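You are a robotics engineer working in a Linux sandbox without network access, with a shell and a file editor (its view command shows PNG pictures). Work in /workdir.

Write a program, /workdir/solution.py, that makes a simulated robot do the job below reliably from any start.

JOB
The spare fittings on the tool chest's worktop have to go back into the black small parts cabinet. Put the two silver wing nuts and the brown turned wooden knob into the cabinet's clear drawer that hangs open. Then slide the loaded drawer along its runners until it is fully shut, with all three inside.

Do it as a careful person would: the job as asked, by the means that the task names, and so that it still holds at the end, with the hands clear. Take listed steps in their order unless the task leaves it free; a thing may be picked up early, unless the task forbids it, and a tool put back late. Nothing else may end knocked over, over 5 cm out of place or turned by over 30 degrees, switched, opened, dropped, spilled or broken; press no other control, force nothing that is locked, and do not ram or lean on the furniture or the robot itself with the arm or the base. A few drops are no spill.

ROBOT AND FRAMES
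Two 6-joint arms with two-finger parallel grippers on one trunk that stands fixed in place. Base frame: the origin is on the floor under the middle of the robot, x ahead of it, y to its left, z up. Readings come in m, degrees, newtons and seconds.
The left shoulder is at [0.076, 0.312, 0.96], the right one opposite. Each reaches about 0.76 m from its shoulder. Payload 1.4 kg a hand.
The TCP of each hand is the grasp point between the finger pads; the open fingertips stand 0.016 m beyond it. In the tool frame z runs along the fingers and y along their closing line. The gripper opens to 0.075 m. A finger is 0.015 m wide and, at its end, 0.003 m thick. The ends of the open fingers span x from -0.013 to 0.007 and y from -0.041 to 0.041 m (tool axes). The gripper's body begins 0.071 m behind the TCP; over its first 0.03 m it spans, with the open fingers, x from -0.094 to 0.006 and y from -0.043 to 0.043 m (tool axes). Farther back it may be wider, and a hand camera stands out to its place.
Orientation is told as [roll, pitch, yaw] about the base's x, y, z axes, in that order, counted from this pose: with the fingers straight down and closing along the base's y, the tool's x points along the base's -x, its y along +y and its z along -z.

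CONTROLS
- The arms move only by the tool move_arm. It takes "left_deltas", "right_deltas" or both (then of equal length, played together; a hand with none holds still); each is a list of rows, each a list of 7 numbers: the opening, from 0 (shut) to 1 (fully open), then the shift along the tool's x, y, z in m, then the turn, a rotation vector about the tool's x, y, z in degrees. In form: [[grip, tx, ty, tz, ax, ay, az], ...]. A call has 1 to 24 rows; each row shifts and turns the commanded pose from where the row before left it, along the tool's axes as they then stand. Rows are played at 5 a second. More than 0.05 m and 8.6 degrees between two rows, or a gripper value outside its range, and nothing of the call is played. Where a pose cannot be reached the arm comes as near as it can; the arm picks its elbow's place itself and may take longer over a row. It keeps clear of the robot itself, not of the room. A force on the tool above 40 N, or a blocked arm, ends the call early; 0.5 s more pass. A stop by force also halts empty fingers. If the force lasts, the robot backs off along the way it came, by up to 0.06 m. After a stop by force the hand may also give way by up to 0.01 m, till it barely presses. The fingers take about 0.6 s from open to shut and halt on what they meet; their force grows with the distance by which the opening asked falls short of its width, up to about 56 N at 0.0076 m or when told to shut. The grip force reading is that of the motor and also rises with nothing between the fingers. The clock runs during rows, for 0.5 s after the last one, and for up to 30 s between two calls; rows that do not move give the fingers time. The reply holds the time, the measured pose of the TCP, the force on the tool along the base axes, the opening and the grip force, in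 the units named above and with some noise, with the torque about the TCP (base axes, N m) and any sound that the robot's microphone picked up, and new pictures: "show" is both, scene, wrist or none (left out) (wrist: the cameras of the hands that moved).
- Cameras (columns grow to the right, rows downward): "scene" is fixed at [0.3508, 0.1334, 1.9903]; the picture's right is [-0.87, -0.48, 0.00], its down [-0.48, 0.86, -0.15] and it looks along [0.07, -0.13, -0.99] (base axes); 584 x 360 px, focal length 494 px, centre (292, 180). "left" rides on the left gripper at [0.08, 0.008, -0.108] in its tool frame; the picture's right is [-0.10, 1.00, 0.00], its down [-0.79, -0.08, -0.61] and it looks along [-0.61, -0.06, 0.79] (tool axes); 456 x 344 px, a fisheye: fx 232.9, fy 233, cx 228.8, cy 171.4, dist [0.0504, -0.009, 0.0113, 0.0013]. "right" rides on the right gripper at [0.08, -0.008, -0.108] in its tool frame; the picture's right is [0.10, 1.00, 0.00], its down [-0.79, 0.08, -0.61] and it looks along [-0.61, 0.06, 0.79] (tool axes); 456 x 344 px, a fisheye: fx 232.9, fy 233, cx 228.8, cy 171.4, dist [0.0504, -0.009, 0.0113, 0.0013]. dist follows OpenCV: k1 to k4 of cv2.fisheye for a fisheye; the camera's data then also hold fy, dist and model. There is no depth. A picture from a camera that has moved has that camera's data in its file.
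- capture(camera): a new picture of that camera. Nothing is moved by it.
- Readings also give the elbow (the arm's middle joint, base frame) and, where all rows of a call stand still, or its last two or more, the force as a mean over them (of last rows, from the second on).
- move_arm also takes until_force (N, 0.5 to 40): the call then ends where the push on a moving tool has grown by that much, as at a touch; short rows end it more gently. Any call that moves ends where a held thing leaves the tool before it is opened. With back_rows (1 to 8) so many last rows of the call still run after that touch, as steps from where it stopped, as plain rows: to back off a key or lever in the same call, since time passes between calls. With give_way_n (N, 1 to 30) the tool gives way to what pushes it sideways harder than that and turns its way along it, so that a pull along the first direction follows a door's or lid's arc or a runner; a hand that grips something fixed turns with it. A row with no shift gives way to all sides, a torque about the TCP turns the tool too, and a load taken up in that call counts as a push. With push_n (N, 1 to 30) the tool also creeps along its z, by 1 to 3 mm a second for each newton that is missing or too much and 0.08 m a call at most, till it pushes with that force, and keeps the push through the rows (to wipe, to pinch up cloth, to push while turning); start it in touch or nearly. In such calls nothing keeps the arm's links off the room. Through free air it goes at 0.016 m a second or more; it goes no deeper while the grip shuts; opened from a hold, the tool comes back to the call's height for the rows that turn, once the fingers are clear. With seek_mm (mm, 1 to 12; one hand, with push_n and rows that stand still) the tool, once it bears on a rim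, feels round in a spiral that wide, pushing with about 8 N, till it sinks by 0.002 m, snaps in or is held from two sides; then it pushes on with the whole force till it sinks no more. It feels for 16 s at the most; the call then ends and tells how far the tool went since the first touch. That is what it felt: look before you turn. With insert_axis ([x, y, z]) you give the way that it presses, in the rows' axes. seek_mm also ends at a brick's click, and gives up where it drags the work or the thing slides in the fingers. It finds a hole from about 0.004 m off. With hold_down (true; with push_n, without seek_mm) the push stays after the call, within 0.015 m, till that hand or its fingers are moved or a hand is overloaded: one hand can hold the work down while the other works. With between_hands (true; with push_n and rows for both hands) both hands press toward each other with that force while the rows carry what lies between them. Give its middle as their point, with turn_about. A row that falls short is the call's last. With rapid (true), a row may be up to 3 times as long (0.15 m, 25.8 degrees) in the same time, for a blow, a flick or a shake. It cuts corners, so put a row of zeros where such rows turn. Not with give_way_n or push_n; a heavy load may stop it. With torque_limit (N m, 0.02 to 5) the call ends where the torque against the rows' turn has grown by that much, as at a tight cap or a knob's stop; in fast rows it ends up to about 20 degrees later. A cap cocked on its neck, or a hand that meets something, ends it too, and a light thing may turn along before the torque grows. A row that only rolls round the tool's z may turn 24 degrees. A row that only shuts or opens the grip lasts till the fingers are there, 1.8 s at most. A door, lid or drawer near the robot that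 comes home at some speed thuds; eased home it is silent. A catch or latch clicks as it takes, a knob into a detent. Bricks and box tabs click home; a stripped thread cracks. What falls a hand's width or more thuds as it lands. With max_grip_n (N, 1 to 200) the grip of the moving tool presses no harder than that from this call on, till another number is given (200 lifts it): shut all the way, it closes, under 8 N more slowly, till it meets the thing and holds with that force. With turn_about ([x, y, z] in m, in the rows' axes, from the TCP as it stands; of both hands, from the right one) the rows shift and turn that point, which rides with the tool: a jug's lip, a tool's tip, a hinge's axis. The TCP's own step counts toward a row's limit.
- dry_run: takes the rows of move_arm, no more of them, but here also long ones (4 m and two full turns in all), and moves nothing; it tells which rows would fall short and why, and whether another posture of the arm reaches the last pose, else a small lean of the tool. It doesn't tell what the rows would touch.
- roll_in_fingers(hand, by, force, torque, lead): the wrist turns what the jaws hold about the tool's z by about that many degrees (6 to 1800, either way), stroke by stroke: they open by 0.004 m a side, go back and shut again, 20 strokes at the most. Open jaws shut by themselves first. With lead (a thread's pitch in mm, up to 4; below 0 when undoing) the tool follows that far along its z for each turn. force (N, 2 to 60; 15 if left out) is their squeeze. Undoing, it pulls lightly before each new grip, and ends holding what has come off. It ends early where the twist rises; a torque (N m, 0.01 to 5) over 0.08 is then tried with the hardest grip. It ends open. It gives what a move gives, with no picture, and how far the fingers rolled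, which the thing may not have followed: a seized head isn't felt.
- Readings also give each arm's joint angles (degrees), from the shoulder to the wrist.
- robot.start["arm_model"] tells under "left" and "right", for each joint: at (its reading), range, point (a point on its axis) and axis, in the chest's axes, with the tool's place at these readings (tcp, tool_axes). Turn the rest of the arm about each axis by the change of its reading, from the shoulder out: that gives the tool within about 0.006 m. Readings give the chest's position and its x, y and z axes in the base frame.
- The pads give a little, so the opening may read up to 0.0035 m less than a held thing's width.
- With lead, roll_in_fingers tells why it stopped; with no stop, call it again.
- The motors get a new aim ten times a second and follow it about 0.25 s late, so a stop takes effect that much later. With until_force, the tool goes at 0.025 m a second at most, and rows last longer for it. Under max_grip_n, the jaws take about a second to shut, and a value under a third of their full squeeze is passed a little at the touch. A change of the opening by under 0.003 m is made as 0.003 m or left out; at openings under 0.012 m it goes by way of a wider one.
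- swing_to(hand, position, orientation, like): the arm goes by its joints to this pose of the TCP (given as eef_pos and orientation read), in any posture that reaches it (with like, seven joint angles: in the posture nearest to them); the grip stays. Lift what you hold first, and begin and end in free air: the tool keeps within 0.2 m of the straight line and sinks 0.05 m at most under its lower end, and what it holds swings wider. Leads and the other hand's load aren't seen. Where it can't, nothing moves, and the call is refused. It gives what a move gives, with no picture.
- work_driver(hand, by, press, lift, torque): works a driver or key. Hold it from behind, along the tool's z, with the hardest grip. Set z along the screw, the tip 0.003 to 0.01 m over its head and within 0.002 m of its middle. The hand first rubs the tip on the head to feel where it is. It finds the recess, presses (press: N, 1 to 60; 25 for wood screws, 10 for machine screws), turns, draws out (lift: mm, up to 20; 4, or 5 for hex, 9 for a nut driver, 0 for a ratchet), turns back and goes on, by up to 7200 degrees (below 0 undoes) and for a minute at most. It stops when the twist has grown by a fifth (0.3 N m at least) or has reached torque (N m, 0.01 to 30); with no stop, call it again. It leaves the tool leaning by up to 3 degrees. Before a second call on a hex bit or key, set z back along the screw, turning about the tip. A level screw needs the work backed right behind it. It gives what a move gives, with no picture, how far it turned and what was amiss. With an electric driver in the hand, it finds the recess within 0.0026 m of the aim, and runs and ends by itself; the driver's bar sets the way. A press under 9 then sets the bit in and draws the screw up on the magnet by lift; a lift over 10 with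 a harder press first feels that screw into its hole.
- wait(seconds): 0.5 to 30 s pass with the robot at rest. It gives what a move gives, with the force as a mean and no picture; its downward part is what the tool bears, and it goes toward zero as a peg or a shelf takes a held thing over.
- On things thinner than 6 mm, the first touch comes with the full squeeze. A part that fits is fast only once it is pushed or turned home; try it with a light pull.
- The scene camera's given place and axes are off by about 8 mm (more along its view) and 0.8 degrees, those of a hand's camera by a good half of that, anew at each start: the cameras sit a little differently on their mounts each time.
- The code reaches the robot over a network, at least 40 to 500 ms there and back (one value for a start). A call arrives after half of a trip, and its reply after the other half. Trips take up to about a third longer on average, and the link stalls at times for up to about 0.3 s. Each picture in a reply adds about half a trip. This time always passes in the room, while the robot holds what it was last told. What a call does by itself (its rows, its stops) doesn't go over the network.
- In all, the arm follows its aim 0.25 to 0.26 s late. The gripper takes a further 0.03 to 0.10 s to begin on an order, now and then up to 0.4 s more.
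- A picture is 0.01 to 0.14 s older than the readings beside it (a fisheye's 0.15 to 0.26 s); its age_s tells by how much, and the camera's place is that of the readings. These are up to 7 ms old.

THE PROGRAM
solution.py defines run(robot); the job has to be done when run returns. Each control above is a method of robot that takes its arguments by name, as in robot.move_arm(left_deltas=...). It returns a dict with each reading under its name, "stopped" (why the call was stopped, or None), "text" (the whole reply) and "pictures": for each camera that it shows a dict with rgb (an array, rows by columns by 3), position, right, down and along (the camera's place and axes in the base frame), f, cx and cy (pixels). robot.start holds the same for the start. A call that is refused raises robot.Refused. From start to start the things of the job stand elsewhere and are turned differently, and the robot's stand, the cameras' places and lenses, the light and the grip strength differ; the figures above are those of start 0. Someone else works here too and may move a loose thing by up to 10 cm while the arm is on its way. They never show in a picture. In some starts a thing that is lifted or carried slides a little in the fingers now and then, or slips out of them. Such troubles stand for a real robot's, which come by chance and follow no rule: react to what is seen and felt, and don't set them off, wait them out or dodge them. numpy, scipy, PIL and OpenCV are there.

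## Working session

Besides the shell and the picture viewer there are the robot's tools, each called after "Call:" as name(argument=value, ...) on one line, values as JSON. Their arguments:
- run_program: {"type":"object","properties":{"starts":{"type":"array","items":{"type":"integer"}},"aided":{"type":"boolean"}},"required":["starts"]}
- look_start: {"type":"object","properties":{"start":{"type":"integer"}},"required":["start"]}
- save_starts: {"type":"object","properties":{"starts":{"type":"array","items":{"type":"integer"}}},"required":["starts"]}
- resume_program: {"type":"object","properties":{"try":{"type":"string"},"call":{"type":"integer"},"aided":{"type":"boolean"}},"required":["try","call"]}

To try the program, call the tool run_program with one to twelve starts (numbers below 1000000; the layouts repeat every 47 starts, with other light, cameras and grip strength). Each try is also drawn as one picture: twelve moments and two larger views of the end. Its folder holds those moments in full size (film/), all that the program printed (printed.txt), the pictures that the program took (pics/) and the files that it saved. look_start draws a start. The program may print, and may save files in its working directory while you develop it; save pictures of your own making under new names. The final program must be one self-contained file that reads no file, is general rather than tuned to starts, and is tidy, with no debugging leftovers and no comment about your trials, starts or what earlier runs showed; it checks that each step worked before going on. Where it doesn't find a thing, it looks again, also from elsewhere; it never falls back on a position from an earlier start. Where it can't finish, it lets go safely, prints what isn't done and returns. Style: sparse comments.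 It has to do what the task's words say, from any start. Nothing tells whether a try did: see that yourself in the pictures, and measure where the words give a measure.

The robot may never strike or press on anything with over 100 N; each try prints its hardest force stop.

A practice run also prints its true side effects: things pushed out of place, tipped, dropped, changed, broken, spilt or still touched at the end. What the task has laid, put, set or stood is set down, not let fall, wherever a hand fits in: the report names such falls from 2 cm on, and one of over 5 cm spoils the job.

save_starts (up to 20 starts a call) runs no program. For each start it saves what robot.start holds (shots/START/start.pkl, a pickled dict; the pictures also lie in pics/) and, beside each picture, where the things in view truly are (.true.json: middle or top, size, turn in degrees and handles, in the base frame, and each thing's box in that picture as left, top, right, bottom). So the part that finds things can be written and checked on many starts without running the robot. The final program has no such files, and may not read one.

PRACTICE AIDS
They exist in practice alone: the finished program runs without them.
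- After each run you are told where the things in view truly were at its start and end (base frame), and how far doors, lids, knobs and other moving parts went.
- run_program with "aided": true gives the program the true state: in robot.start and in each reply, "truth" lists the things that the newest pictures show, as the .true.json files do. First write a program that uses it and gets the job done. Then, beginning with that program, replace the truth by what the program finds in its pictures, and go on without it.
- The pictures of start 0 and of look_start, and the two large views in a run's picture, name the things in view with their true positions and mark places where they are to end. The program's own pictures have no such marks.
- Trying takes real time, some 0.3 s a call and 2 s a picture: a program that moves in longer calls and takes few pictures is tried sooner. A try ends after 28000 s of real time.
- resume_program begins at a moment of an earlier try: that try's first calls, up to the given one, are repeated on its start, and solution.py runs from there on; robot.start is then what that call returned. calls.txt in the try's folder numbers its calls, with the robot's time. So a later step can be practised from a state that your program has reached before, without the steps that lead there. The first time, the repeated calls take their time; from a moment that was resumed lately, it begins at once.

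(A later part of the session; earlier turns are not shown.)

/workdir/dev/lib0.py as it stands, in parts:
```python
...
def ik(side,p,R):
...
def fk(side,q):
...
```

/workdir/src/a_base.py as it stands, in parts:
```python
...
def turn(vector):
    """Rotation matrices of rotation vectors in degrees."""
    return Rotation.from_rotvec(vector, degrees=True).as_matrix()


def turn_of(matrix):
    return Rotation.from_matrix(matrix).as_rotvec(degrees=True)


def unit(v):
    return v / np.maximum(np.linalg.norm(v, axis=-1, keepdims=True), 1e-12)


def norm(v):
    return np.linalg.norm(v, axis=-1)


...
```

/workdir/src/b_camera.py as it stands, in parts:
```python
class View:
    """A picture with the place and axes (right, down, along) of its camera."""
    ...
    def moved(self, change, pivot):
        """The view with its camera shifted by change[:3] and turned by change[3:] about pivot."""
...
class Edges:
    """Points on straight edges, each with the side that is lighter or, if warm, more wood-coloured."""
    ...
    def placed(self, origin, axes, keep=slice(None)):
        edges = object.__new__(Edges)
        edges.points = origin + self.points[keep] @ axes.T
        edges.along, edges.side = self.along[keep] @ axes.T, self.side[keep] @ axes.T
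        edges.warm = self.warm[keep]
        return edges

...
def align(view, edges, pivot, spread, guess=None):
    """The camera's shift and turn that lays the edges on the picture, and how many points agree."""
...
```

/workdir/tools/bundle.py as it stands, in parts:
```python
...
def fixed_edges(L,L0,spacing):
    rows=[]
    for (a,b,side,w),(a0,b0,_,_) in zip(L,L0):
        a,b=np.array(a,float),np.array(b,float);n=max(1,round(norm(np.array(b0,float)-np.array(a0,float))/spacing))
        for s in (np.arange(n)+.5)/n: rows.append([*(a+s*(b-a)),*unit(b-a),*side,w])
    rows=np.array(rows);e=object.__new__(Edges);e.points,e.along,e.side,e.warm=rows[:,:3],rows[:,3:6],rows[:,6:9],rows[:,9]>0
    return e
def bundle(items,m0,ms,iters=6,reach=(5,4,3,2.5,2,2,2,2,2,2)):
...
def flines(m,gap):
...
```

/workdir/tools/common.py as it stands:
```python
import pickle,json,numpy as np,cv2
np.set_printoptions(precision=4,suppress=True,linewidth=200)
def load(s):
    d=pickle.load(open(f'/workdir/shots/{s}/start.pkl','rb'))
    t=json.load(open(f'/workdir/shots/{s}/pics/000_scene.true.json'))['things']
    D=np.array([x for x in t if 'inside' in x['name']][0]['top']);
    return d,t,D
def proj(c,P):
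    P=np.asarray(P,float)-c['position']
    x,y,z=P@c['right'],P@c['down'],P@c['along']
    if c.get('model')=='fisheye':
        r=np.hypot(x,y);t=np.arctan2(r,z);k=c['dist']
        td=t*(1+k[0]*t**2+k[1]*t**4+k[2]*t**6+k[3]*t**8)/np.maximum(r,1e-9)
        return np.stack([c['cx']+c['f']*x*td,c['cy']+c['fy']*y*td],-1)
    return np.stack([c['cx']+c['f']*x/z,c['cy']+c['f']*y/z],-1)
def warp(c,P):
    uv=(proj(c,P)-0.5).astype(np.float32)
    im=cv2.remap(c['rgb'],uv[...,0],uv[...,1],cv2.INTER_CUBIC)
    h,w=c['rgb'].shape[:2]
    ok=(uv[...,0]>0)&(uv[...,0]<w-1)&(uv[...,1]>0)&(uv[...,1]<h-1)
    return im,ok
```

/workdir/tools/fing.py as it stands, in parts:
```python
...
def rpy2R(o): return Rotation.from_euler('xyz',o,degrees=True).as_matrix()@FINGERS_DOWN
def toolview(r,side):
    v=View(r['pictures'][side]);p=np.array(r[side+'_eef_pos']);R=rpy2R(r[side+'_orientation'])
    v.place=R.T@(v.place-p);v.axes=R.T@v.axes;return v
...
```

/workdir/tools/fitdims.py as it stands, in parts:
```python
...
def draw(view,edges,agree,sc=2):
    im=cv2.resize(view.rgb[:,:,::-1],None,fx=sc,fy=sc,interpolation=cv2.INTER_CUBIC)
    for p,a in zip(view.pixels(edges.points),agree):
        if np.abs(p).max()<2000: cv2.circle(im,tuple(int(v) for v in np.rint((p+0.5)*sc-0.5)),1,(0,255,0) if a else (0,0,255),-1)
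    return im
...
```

View /workdir/v/a.png

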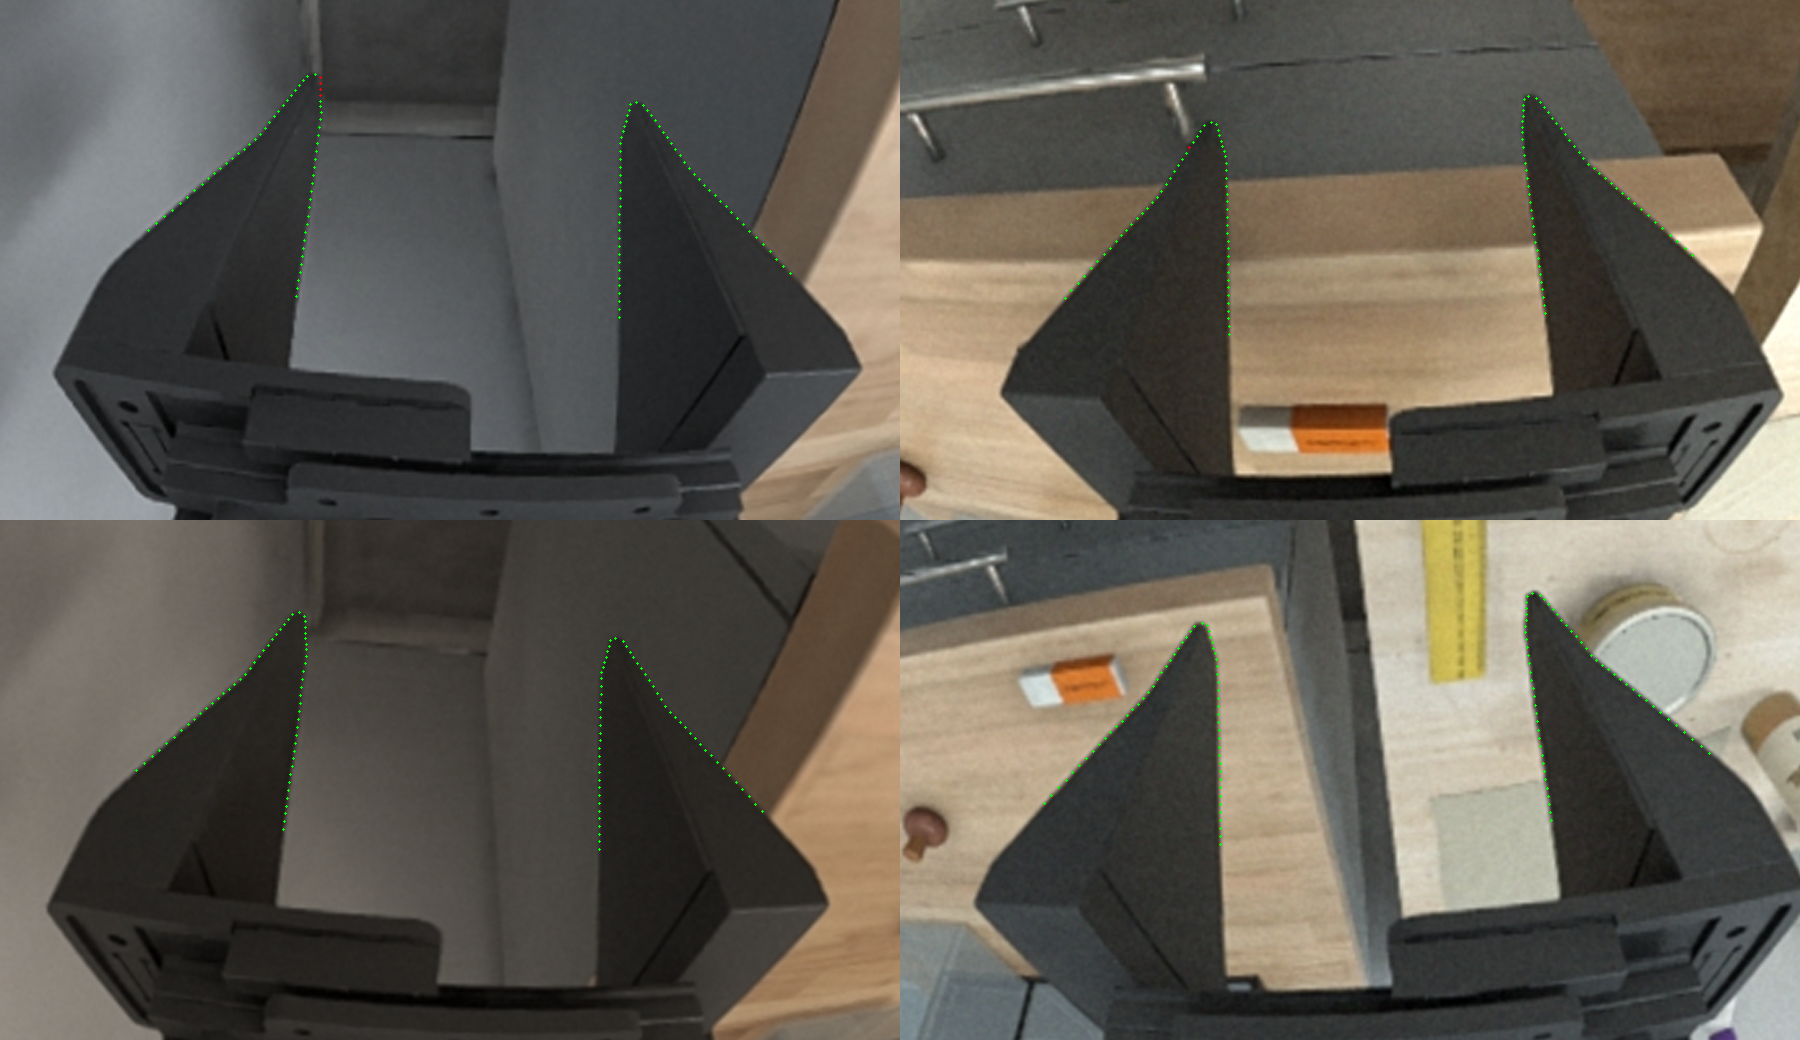

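```bash
cd /workdir; cat > tools/fb.py <<'E'
import sys;sys.path.insert(0,'tools')
from bundle import *
sys.path.insert(0,'dev');import lib0
fm=np.array([4.8,16.8,0.36,0.48,1.2,2.8,3.05,7.9,14.1,20.4,-10.1,-6.7])/1000
def Flines(m):
    near,right,left,x0,half,high,dh,z0,dz,z1,xb,deep=m
    L=[((near,right,0),(near,left,0),X,1),((near,right,0),(0.1,right,0),Y,1),((near,left,0),(0.0,left,0),-Y,1),((xb,-0.05,0),(xb,half,0),-X,0)]
    for y in COLUMNS:
        for z in (z0,z1):
            if (y,z)!=(COLUMNS[0],z0):
                a,b,top=y-dh,y+dh,z+dz
                L+=[((x0,a,z),(x0,b,z),Z,0),((x0,a,top),(x0,b,top),-Z,0),((x0,a,z),(x0,a,top),Y,0),((x0,b,z),(x0,b,top),-Y,0)]
    return L
def top_lines(m):
    near,right,left,x0,half,high,dh,z0,dz,z1,xb,deep=m
    return [((deep,-half,high),(deep,half,high),X,0),((xb,half,high),(deep,half,high),Y,0),((xb,-half,high),(deep,-half,high),-Y,0)]
def front_lines(m):
    near,right,left,x0,half,high,dh,z0,dz,z1,xb,deep=m
    return [((xb,-half,high),(xb,half,high),Z,0),((xb,half,0),(xb,half,high),Y,0)]
m0=np.array([-0.418,-0.3,0.3,0,0.198,0.302,0.0595,0.010,0.136,0.156,0,0.16])
if __name__=='__main__':
    items=[]
    for run,D in (('005_start1',(0.717,-0.009)),('006_start3',(0.717,-0.009))):
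        O=np.array([D[0]+0.051,D[1]+0.129,TOP]);mount={}
        for k,(tag,side,cp,cR,r) in enumerate(pickle.load(open(f'runs/{run}/log.pkl','rb'))):
            if side in r['pictures'] and tag!='view':
                v=toolview(r,side);gap=r[side+'_finger_gap']
                p=np.array(r[side+'_eef_pos']);R=rpy2R(r[side+'_orientation']);p2,R2=lib0.fk(side,np.array(r[side+'_joint angles'])[[0,1,3,4,5,6]])
                ch,ag=align(v,Edges(flines(fm,gap),0.002),v.place,[.0035]*3+[.4]*3)
                if k<14: print(tag,gap,v.place*1000,np.round(ch[:3]*1000,1),np.round(ch[3:],2),round(ag.mean(),2),np.round((p2-p)*1000,1),np.round(turn_of(R2@R.T),2))
                v=View(r['pictures'][side])
                if r['time_s']<33 and tag!='shut':
                    items.append((v,p,[.006]*3+[2.5]*3,lambda m,O=O:fixed_edges(Flines(m)+front_lines(m),Flines(m0)+front_lines(m0),0.01).placed(O,np.eye(3))))
    for s in range(60):
        d,t,D=load(s);v=View(d['pictures']['scene']);O=np.array([D[0]+0.051,D[1]+0.129,TOP])
        items.append((v,v.place,[.007]*3+[.6]*3,lambda m,O=O:fixed_edges(Flines(m)+top_lines(m),Flines(m0)+top_lines(m0),0.014).placed(O,np.eye(3))))
    m,chs,ags=bundle(items,m0,np.array([.005]*12),5)
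    print(chs[-60:].mean(0),chs[-60:].std(0),np.round([a.mean() for a in ags],2))
    ims=[draw(items[k][0].moved(chs[k],items[k][1]),items[k][3](m),ags[k],1.5) for k in (-1,-19,-30,-41)]
    cv2.imwrite('v/a.png',np.vstack([np.hstack(ims[:2]),np.hstack(ims[2:])]))
E
python3 tools/fb.py
```

```text
look 0.0749 [  80.0038   -7.9477 -106.7416] [-4.2  5.5 -3.2] [-0.08 -0.01 -0.15] 1.0 [-0.2  0.3  0.3] [-0.   -0.01  0.11]
look 0.0749 [  80.1189   -7.9016 -107.2503] [-4.2  5.6 -2.8] [-0.02 -0.03 -0.2 ] 0.8 [-0.2  0.2 -0.6] [-0.01  0.1  -0.04]
look 0.0749 [  80.2116   -7.9661 -107.2359] [-4.3  5.7 -2.9] [-0.09 -0.07 -0.14] 0.94 [-0.1  0.6  0.1] [ 0.05 -0.06  0.07]
look 0.0749 [  80.1656   -7.971  -107.1752] [-4.3  5.7 -2.4] [-0.09 -0.   -0.16] 0.99 [0.2 0.1 0.7] [ 0.05 -0.06  0.04]
pre 0.0751 [  80.6034   -7.8337 -107.7096] [-0.3 -0.2  4.8] [-0.16  0.08  0.13] 0.94 [-0.  -0.6 -0. ] [-0.06  0.08 -0.  ]
pre2 0.0451 [  80.3868   -7.7836 -107.6562] [ 1.1 -0.3  3. ] [-0.1   0.09  0.09] 0.96 [ 0.1 -0.  -0. ] [0.04 0.03 0.01]
at 0.0451 [  80.4787   -7.8611 -107.8071] [ 0.9 -0.3  3.2] [-0.1   0.09  0.07] 0.98 [-0.5  0.1 -0.3] [-0.02  0.11  0.11]
shut 0.0148 [  80.4317   -7.5478 -107.6334] [ 1.9 -0.5  2.1] [-0.16  0.07 -0.01] 0.84 [ 0.3 -0.1 -0.1] [-0.03 -0.02 -0.04]
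lift 0.0148 [  80.1295   -7.4369 -107.9534] [ 2.2 -0.5  2.2] [-0.14  0.08 -0.02] 0.81 [ 0.5 -0.1  0.2] [-0.03 -0.02 -0.14]
high 0.0148 [  80.5456   -7.6725 -107.8909] [ 2.5 -0.5  1.3] [-0.11  0.1  -0.02] 0.8 [-0.5  0.2 -0.1] [ 0.    0.01 -0.  ]
over 0.0148 [  80.4509   -7.7343 -108.125 ] [ 2.3 -0.4  1.8] [-0.17  0.08  0.  ] 0.79 [-0.2  0.5  0.2] [-0.01 -0.    0.03]
in 0.0152 [  80.4226   -7.8298 -108.2035] [ 3.  -0.4  1.2] [-0.04  0.07 -0.01] 0.58 [ 0.  -0.3 -0.7] [-0.04  0.09 -0.  ]
open 0.0451 [  80.4045   -7.5555 -107.805 ] [ 1.6 -0.7  1.8] [-0.04  0.05  0.04] 0.77 [ 0.1  0.  -0. ] [ 0. -0. -0.]
over 0.0451 [  80.4707   -8.0863 -108.1416] [1.2 0.  3.3] [-0.13  0.06  0.08] 1.0 [ 0.2 -0.1  0.4] [ 0.02 -0.1   0.02]
high 0.0451 [  80.5478   -7.6798 -107.9791] [ 1.2 -0.5  2.4] [-0.1   0.06  0.07] 0.9 [-0.2 -0.2 -0.2] [-0.04  0.09 -0.01]
0 [-418.6755 -301.6507  305.8352    1.8736  199.1025  301.3769   60.5206    8.4745  136.8818  155.1394    0.6837  158.1148] 0.6016572459234705
1 [-418.8777 -301.9261  307.0214    2.1912  199.4242  300.9177   60.723     8.1347  136.7664  154.7584    0.7436  158.3906] 0.6958046778105826
2 [-419.1903 -301.942   307.2025    1.9575  199.5047  300.5829   60.7248    8.0815  136.5119  154.5237    0.3908  158.2447] 0.6981157781899735
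3 [-419.4106 -301.9599  307.1228    1.7051  199.564   300.1759   60.6855    8.0694  136.2624  154.3265    0.0659  158.16  ] 0.6996955362140684
4 [-419.6595 -301.9795  306.9563    1.3788  199.6098  299.7354   60.6332    8.0415  136.0316  154.1251   -0.3393  158.0013] 0.7027311740624075
sd [0.9311 0.281  0.3928 0.9043 0.1932 0.5204 0.0671 0.4102 0.2592 0.3747 0.9708 0.9688]
[ 0.0006  0.0003  0.002   0.0817 -0.0677 -0.0684] [0.0033 0.0028 0.0071 0.325  0.4475 0.3647] [0.32 0.32 0.27 0.47 0.5  0.27 0.23 0.33 0.46 0.42 0.36 0.32 0.37 0.51 0.48 0.84 0.89 0.85 0.68 0.8  0.73 0.88 0.79 0.68 0.47 0.89 0.85 0.76 0.87 0.96 0.71 0.85 0.58 0.87 0.78 0.78 0.82 0.69 0.89
 0.75 0.75 0.84 0.8  0.7  0.8  0.83 0.84 0.77 0.84 0.52 0.72 0.7  0.81 0.88 0.78 0.78 0.72 0.82 0.92 0.83 0.7  0.9  0.78 0.72 0.88 0.63 0.85 0.81 0.86 0.91 0.8  0.91 0.66 0.7  0.72]
```

View /workdir/v/a.png

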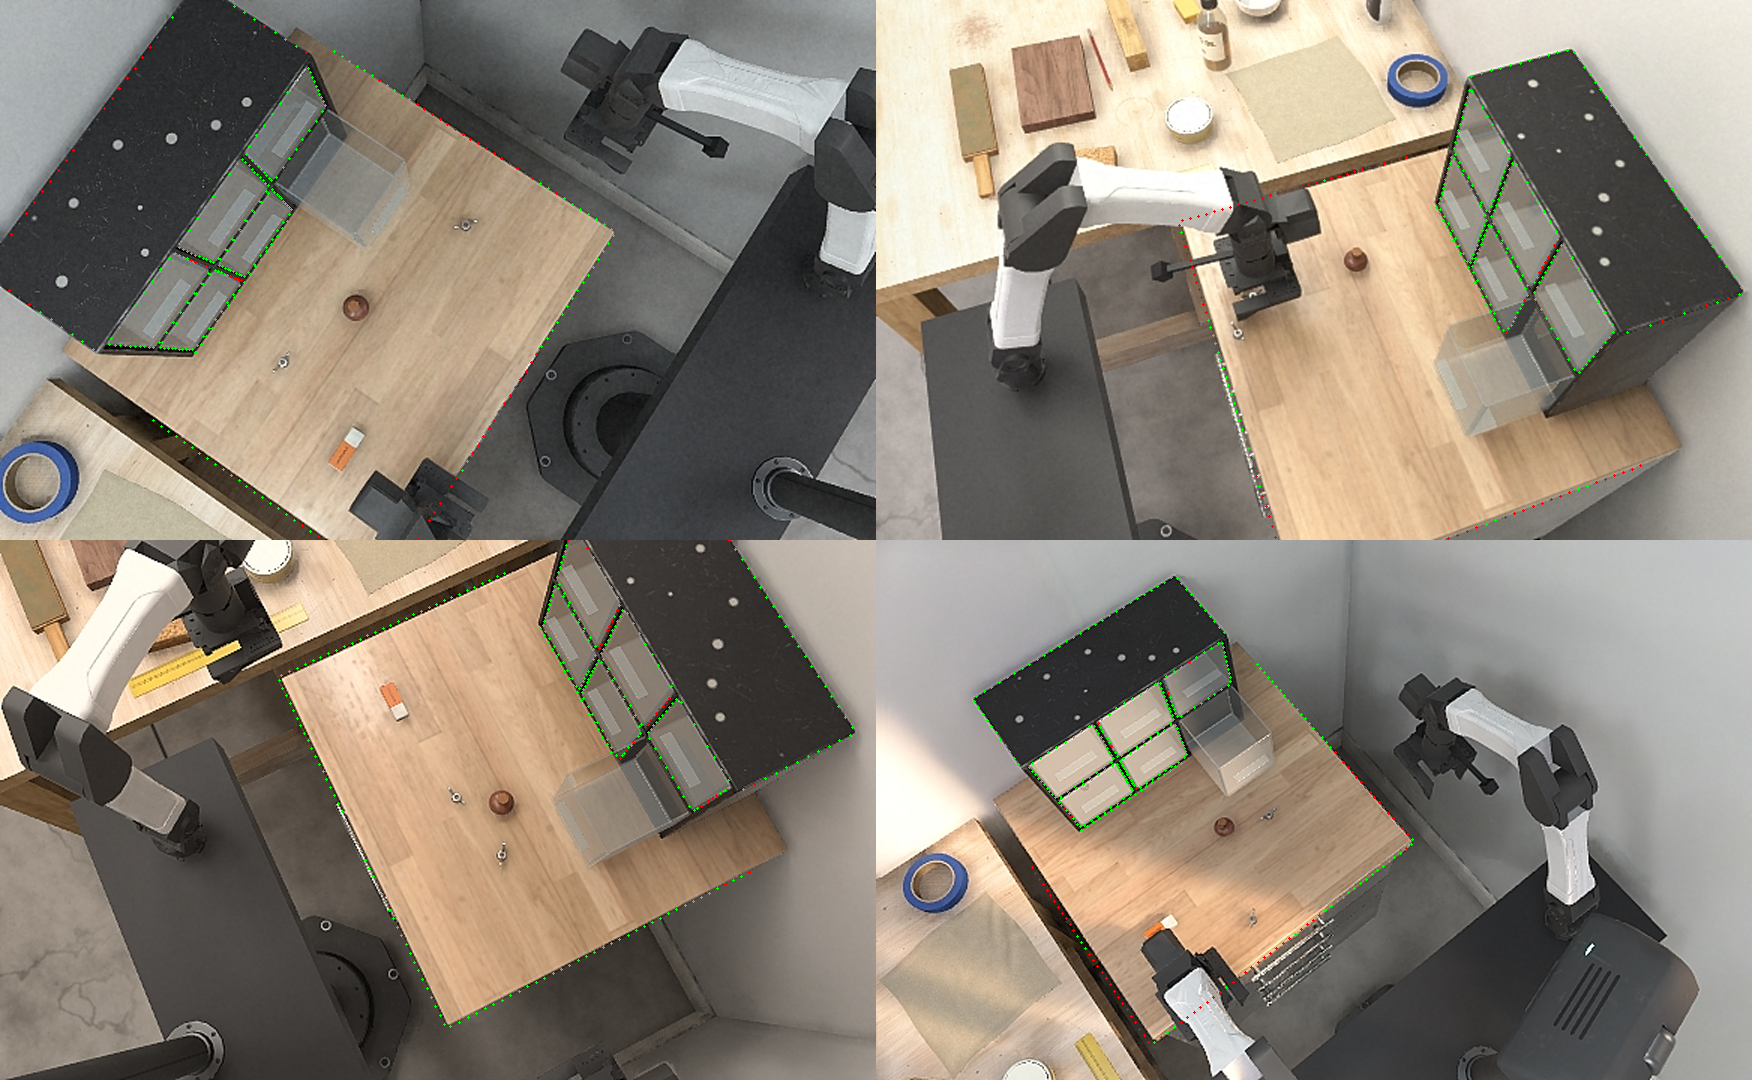

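```bash
cd /workdir; cat > src/c_furniture.py <<'E'
# The furniture's frame has its origin on the worktop under the middle of the cabinet's
# front, with x into the cabinet. Lengths are in m.
TOP, SLAB = 0.87, 0.035
NEAR, FAR, RIGHT, LEFT = -0.42, 0.166, -0.3, 0.3
CABINET_DEPTH, CABINET_HALF, CABINET_HEIGHT = 0.158, 0.1995, 0.3
COLUMNS, ROWS = (-0.129, 0.0, 0.129), (0.008, 0.154)
DRAWER_HALF, DRAWER_HEIGHT, DRAWER_TRAVEL, WALL = 0.0606, 0.136, 0.125, 0.003
LIP_OUT, LIP_HALF, LIP_HEIGHT = 0.014, 0.038, 0.073


def box_distance(points, low, high):
    """Signed distance of points from a box."""
    over = np.maximum(np.subtract(low, points), points - np.asarray(high))
    return norm(np.maximum(over, 0)) + np.minimum(over.max(axis=-1), 0)


def box_corners(low, high):
    return np.array(list(itertools.product(*zip(low, high))), float)


class Furniture:
    """The worktop with the cabinet, whose bottom drawer in one column stands out."""

    def __init__(self, x, y, yaw):
        self.origin, self.axes = np.array([x, y, TOP]), turn(yaw * Z)
        self.column, self.out = None, DRAWER_TRAVEL

    def local(self, points):
        return (points - self.origin) @ self.axes

    def world(self, points):
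        return self.origin + np.asarray(points) @ self.axes.T

    def drawer(self):
        return (np.array([-self.out, self.column - DRAWER_HALF, ROWS[0]]),
                np.array([0, self.column + DRAWER_HALF, ROWS[0] + DRAWER_HEIGHT]))

    def boxes(self, hollow=False):
        """All that stands on the worktop, as boxes; the drawer solid or as its walls."""
        boxes = [((0, -CABINET_HALF, 0), (CABINET_DEPTH, CABINET_HALF, CABINET_HEIGHT))]
        for y, z in itertools.product(COLUMNS, ROWS):
            x = -self.out if (y, z) == (self.column, ROWS[0]) else 0
            boxes.append(((x - LIP_OUT, y - LIP_HALF, z + LIP_HEIGHT - 0.003),
                          (x, y + LIP_HALF, z + LIP_HEIGHT + 0.003)))
        low, high = self.drawer()
        if not hollow:
            return boxes + [(low, high)]
        return boxes + [(low, (low[0] + WALL, *high[1:])), (low, (0, low[1] + WALL, high[2])),
                        ((low[0], high[1] - WALL, low[2]), high)]

    def edges(self, view, spacing=0.012):
        """The edges of the worktop and the cabinet that a camera can see."""
        eye = self.local(view.place)
        half, high, deep = CABINET_HALF, CABINET_HEIGHT, CABINET_DEPTH
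        front, side = -SLAB * (eye[0] < NEAR), -SLAB * (eye[1] < RIGHT)
        lines = [((NEAR, RIGHT, front), (NEAR, LEFT, front), X, 1),
                 ((NEAR, RIGHT, side), (0.1, RIGHT, side), Y, 1),
                 ((0, -half, 0), (0, half, 0), -X, 0)]
        for y, z in itertools.product(COLUMNS, ROWS):
            if (y, z) != (self.column, ROWS[0]):
                a, b, top = y - DRAWER_HALF, y + DRAWER_HALF, z + DRAWER_HEIGHT
                lines += [((0, a, z), (0, b, z), Z, 0), ((0, a, top), (0, b, top), -Z, 0),
                          ((0, a, z), (0, a, top), Y, 0), ((0, b, z), (0, b, top), -Y, 0)]
        x = deep * (eye[2] > high)
        lines.append(((x, -half, high), (x, half, high), X + Z, 0))
        for sign in (-1, 1):
            if sign * eye[1] < half:
                lines.append(((0, sign * half, 0), (0, sign * half, high), sign * Y, 0))
                if eye[2] > high:
                    lines.append(((0, sign * half, high), (deep, sign * half, high), sign * Y, 0))
        return Edges(lines, spacing).placed(self.origin, self.axes)


E
cat > src/d_arm.py <<'E'
SIDES = {"left": 1, "right": -1}
ARM_BASE, SHOULDER_OUT = np.array([0.06, 0.3, 0.96]), 0.02
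UPPER_ARM, FOREARM, WRIST_LINK = 0.264, 0.2523, 0.0739
WRIST_TO_TCP = np.array([0.044, 0, 0.1664])
# Joints here: azimuth, upper arm's rise, elbow's bend, wrist's pitch, yaw and roll, in degrees.
JOINT_LOW = np.array([-140, -28, 18, -74, -85, -115])
JOINT_HIGH = np.array([140, 175, 158, 98, 85, 115])
FULL_GAP = 0.075
# A finger's sections in the tool frame: z, lowest x, thickness.
FINGER = ((0.016, -0.008, 0.003), (0.008, -0.016, 0.005), (0, -0.024, 0.006), (-0.011, -0.037, 0.009),
          (-0.024, -0.056, 0.014), (-0.038, -0.094, 0.021), (-0.05, -0.094, 0.026), (-0.062, -0.094, 0.024))
FINGER_FACE = 0.006


def arm_frames(side, joints):
    """Elbow, wrist, the wrist's centre, its yaw axis, and the tool's place and axes."""
    azimuth, rise, bend, pitch, yaw, roll = np.moveaxis(np.radians(joints)[..., None], -2, 0)
    out, across = np.cos(azimuth) * X + np.sin(azimuth) * Y, np.cos(azimuth) * Y - np.sin(azimuth) * X

    def way(angle):
        return np.cos(angle) * out + np.sin(angle) * Z

    elbow = ARM_BASE * (1, SIDES[side], 1) + SHOULDER_OUT * out + UPPER_ARM * way(rise)
    wrist = elbow + FOREARM * way(rise - bend)
    slope = rise - bend - pitch
    centre, back = wrist + WRIST_LINK * way(slope), way(slope + np.pi / 2)
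    z = np.cos(yaw) * way(slope) + np.sin(yaw) * across
    x = -np.cos(roll) * back - np.sin(roll) * np.cross(z, back)
    axes = np.stack([x, np.cross(z, x), z], -1)
    return elbow, wrist, centre, back, centre + axes @ WRIST_TO_TCP, axes


def joints_for(side, place, axes):
    centre = place - axes @ WRIST_TO_TCP - ARM_BASE * (1, SIDES[side], 1)
    out = unit(centre * (1, 1, 0))
    x, z = axes[..., 0], axes[..., 2]
    slope = np.arctan2(z[..., 2], dot(z, out))
    back = np.cos(slope)[..., None] * Z - np.sin(slope)[..., None] * out
    far = dot(centre, out) - SHOULDER_OUT - WRIST_LINK * np.cos(slope)
    high = centre[..., 2] - WRIST_LINK * np.sin(slope)
    bend = np.arccos(np.clip((far**2 + high**2 - UPPER_ARM**2 - FOREARM**2) / (2 * UPPER_ARM * FOREARM), -1, 1))
    rise = np.arctan2(high, far) + np.arctan2(FOREARM * np.sin(bend), UPPER_ARM + FOREARM * np.cos(bend))
    return np.degrees(np.stack([np.arctan2(out[..., 1], out[..., 0]), rise, bend, rise - bend - slope,
                                np.arcsin(dot(z, np.cross(Z, out))),
                                np.arctan2(dot(np.cross(x, back), z), -dot(back, x))], -1))


def joint_room(joints):
    """How many degrees the joint nearest to its limit has left."""
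    return np.minimum(joints - JOINT_LOW, JOINT_HIGH - joints).min(axis=-1)


def attitude(heading, pitch, lean=0.0):
    """Tool axes: fingers pitched forward from straight down, leant sideways, turned to heading."""
    heading, pitch, lean = (a[..., None] for a in np.broadcast_arrays(heading, pitch, lean))
    return turn(heading * Z) @ turn(lean * X) @ turn(-pitch * Y) @ FINGERS_DOWN


def finger_points(gap, sign):
    return np.array([(x, sign * (gap / 2 + y), z) for z, low, thick in FINGER for y in (0, thick)
                     for x in np.linspace(low, FINGER_FACE, 2 + int((FINGER_FACE - low) / 0.014))])


def body_points():
    return np.array([(x, y, z) for x in np.linspace(-0.094, FINGER_FACE, 7)
                     for y in np.linspace(-0.043, 0.043, 6) for z in (-0.071, -0.09)
                     if abs(y) > 0.04 or not -0.09 < x < 0])


def arm_spheres(side, joints, gap, load=None):
    """Centres and radii of spheres that cover the hand, its load and the forearm."""
    elbow, wrist, centre, back, place, axes = arm_frames(side, joints)
    shell = np.vstack([finger_points(gap, 1), finger_points(gap, -1), body_points()])
    balls = [(-0.044, 0, z, 0.031) for z in (-0.105, -0.13, -0.155, -0.18)]
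    balls += [(x, 0, -0.118, 0.006) for x in np.arange(-0.01, 0.07, 0.013)]
    balls += [(0.086, 0.008 * SIDES[side], -0.117, 0.019)] + ([load] if load is not None else [])
    balls = np.vstack([np.column_stack([shell, np.zeros(len(shell))]), balls])
    links = [centre + 0.04 * back, centre + 0.065 * back] + [wrist + s * (elbow - wrist) for s in np.linspace(0, 1, 6)]
    points = np.concatenate([place[..., None, :] + balls[:, :3] @ np.swapaxes(axes, -1, -2), np.stack(links, -2)], -2)
    return points, np.concatenate([balls[:, 3], np.full(len(links), 0.04)])


def finger_outline(gap):
    """The edges by which the fingers stand out against the background in their own camera."""
    inner = ((4.8, 0.4, 16.8), (-6.7, 0.5, 16.8), (-24, 1.2, 0), (-40, 2.8, -15))
    outer = ((4.8, 3.0, 16.8), (4.8, 7.9, -10.1), (4.8, 14.1, -25), (4.8, 20.4, -40))
    tip = ((4.8, 0.7, 16.8), (4.8, 2.4, 16.8))
    lines = []
    for sign in (1, -1):
        for path, side in ((inner, -sign * Y), (outer, sign * Y), (tip, Z), (tip, Z), (tip, Z)):
            path = (np.array(path) / 1000 + gap / 2 * Y) * (1, sign, 1)
            lines += [(a, b, side, 0) for a, b in zip(path, path[1:])]
    return Edges(lines, 0.002)


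E
cat > tools/plan0.py <<'E'
import sys;sys.path.insert(0,'tools')
from common import load
exec(''.join(open(f'src/{n}.py').read() for n in ('a_base','b_camera','c_furniture','d_arm')))
np.set_printoptions(precision=4,suppress=True,linewidth=200)
q=np.array([20,40,50,30,25,70.]);f=arm_frames('left',q);print(joints_for('left',f[4],f[5]))
sys.path.insert(0,'dev');import lib0;print(lib0.ik('left',f[4],f[5]),len(arm_spheres('left',q,0.03)[1]))
def best(F,c,yaw,kind,others):
    out=[]
    if kind=='nut': opts=[('hub',0.005,0.032,0.002,[yaw+d+k for d in (-24,-12,0,12,24) for k in (0,180)]),('long',0.015,0.056,0.004,[yaw+90+d+k for d in (-12,0,12) for k in (0,180)])]
    else: opts=[('stem',0.033,0.038,0.027,np.arange(0,360,12)),('body',0.012,0.062,0.003,np.arange(0,360,12))]
    for name,h,gap,floor,H in opts:
        b=None
        for side in SIDES:
            hd,pt,ln=[a.ravel() for a in np.meshgrid(H,np.arange(-18,43,6.),np.arange(-30,31,7.5))]
            R=attitude(hd,pt,ln);p=np.array([c[0],c[1],TOP+h])-R@np.array([-0.002,0,0.010])
            tips=np.array([(x,s*(gap/2+.003),0.016) for x in (-0.008,0.006) for s in (1,-1)])
            low=(p[:,None,2]+(R[:,2]@tips.T)).min(1)-TOP;up=np.maximum(floor-low,0);p[:,2]+=up
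            q=joints_for(side,p,R);ok=joint_room(q)>3
            hd,pt,ln,q,up=hd[ok],pt[ok],ln[ok],q[ok],up[ok]
            if not len(q): continue
            P,r=arm_spheres(side,q,gap);L=F.local(P)
            cl=np.min([box_distance(L,*bx)-r for bx in F.boxes()]+[norm(P-o)-r-0.022 for o in others],0).min(1)
            fl=np.where(norm(P-[c[0],c[1],TOP+h])>0.05,P[...,2]-r-TOP,1).min(1)
            dm=np.abs((hd-yaw-(90 if name=='long' else 0)+90)%180-90)*(kind=='nut')
            cost=(ln/12)**2+(dm/18)**2+(np.maximum(pt-20,0)/20)**2+(np.maximum(0.018-cl,0)/0.006)**2+(np.maximum(0.012-fl,0)/0.004)**2
            i=cost.argmin()
            if b is None or cost[i]<b[0]: b=(cost[i],f'{name} {side[0]} c{cost[i]:.1f} dm{dm[i]:.0f} p{pt[i]:.0f} l{ln[i]:.0f} cl{cl[i]*1000:.0f} fl{fl[i]*1000:.0f} roll{q[i,5]:.0f}')
        out.append(b or (99,name+' none'))
    return out
for s in range(47):
    d,t,D=load(s);F=Furniture(D[0]+0.051,D[1]+0.129,0);F.column=COLUMNS[0]
    parts=[x for x in t if x['name'] in('wing nut','turned wooden knob')]
    for x in parts:
        o=best(F,x['centre'],x['yaw'],'nut' if 'nut' in x['name'] else 'knob',[np.array(y['centre']) for y in parts if y is not x])
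        if o[0][0]>1.5: print(s,x['centre'][:2],x['yaw'],'|',' | '.join(k[1] for k in o))
E
time python3 tools/plan0.py
```

```text
[20. 40. 50. 30. 25. 70.]
(array([-20.  ,  50.  ,  63.77,  16.23, 115.  , -70.  ]), np.float64(0.4679528349650492)) 256
2 [0.516, 0.061] -18.0 | hub l c2.7 dm0 p18 l0 cl8 fl41 roll-9 | long l c0.4 dm0 p6 l-8 cl19 fl35 roll-97
6 [0.581, 0.053] -80.0 | hub l c22.1 dm0 p24 l22 cl-8 fl32 roll56 | long l c33.6 dm12 p42 l-30 cl-12 fl24 roll-54
8 [0.603, -0.05] 164.0 | stem r c1.8 dm0 p-18 l-15 cl15 fl42 roll-112 | body r c3.5 dm0 p-18 l-15 cl10 fl18 roll-112
10 [0.544, 0.079] 139.0 | hub l c3.4 dm0 p42 l15 cl13 fl28 roll21 | long l c1.8 dm12 p-18 l8 cl12 fl20 roll110
11 [0.688, -0.132] -175.0 | stem r c4.7 dm0 p42 l22 cl36 fl50 roll24 | body r c2.8 dm0 p42 l15 cl18 fl29 roll20
12 [0.65, 0.251] 85.0 | hub l c3.3 dm24 p-18 l-15 cl84 fl21 roll-106 | long l c0.6 dm0 p36 l0 cl59 fl38 roll0
17 [0.626, 0.135] -118.0 | stem l c1.6 dm0 p-18 l-15 cl19 fl42 roll-104 | body l c3.7 dm0 p0 l-22 cl15 fl26 roll-84
29 [0.601, -0.043] -5.0 | hub r c7.0 dm12 p42 l0 cl4 fl28 roll16 | long r c8.3 dm0 p-18 l30 cl9 fl15 roll112
35 [0.61, 0.019] 84.0 | stem l c5.8 dm0 p-18 l22 cl9 fl43 roll109 | body l c7.4 dm0 p-18 l22 cl6 fl16 roll109
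42 [0.628, 0.039] -62.0 | hub l c18.4 dm12 p42 l15 cl-5 fl28 roll51 | long l c20.5 dm12 p42 l-30 cl-3 fl24 roll-48
43 [0.664, -0.116] 83.0 | stem r c2.8 dm0 p42 l15 cl19 fl53 roll21 | body r c3.7 dm0 p42 l15 cl12 fl29 roll11
real	0m27.963s
user	0m27.396s
sys	0m0.628s
```

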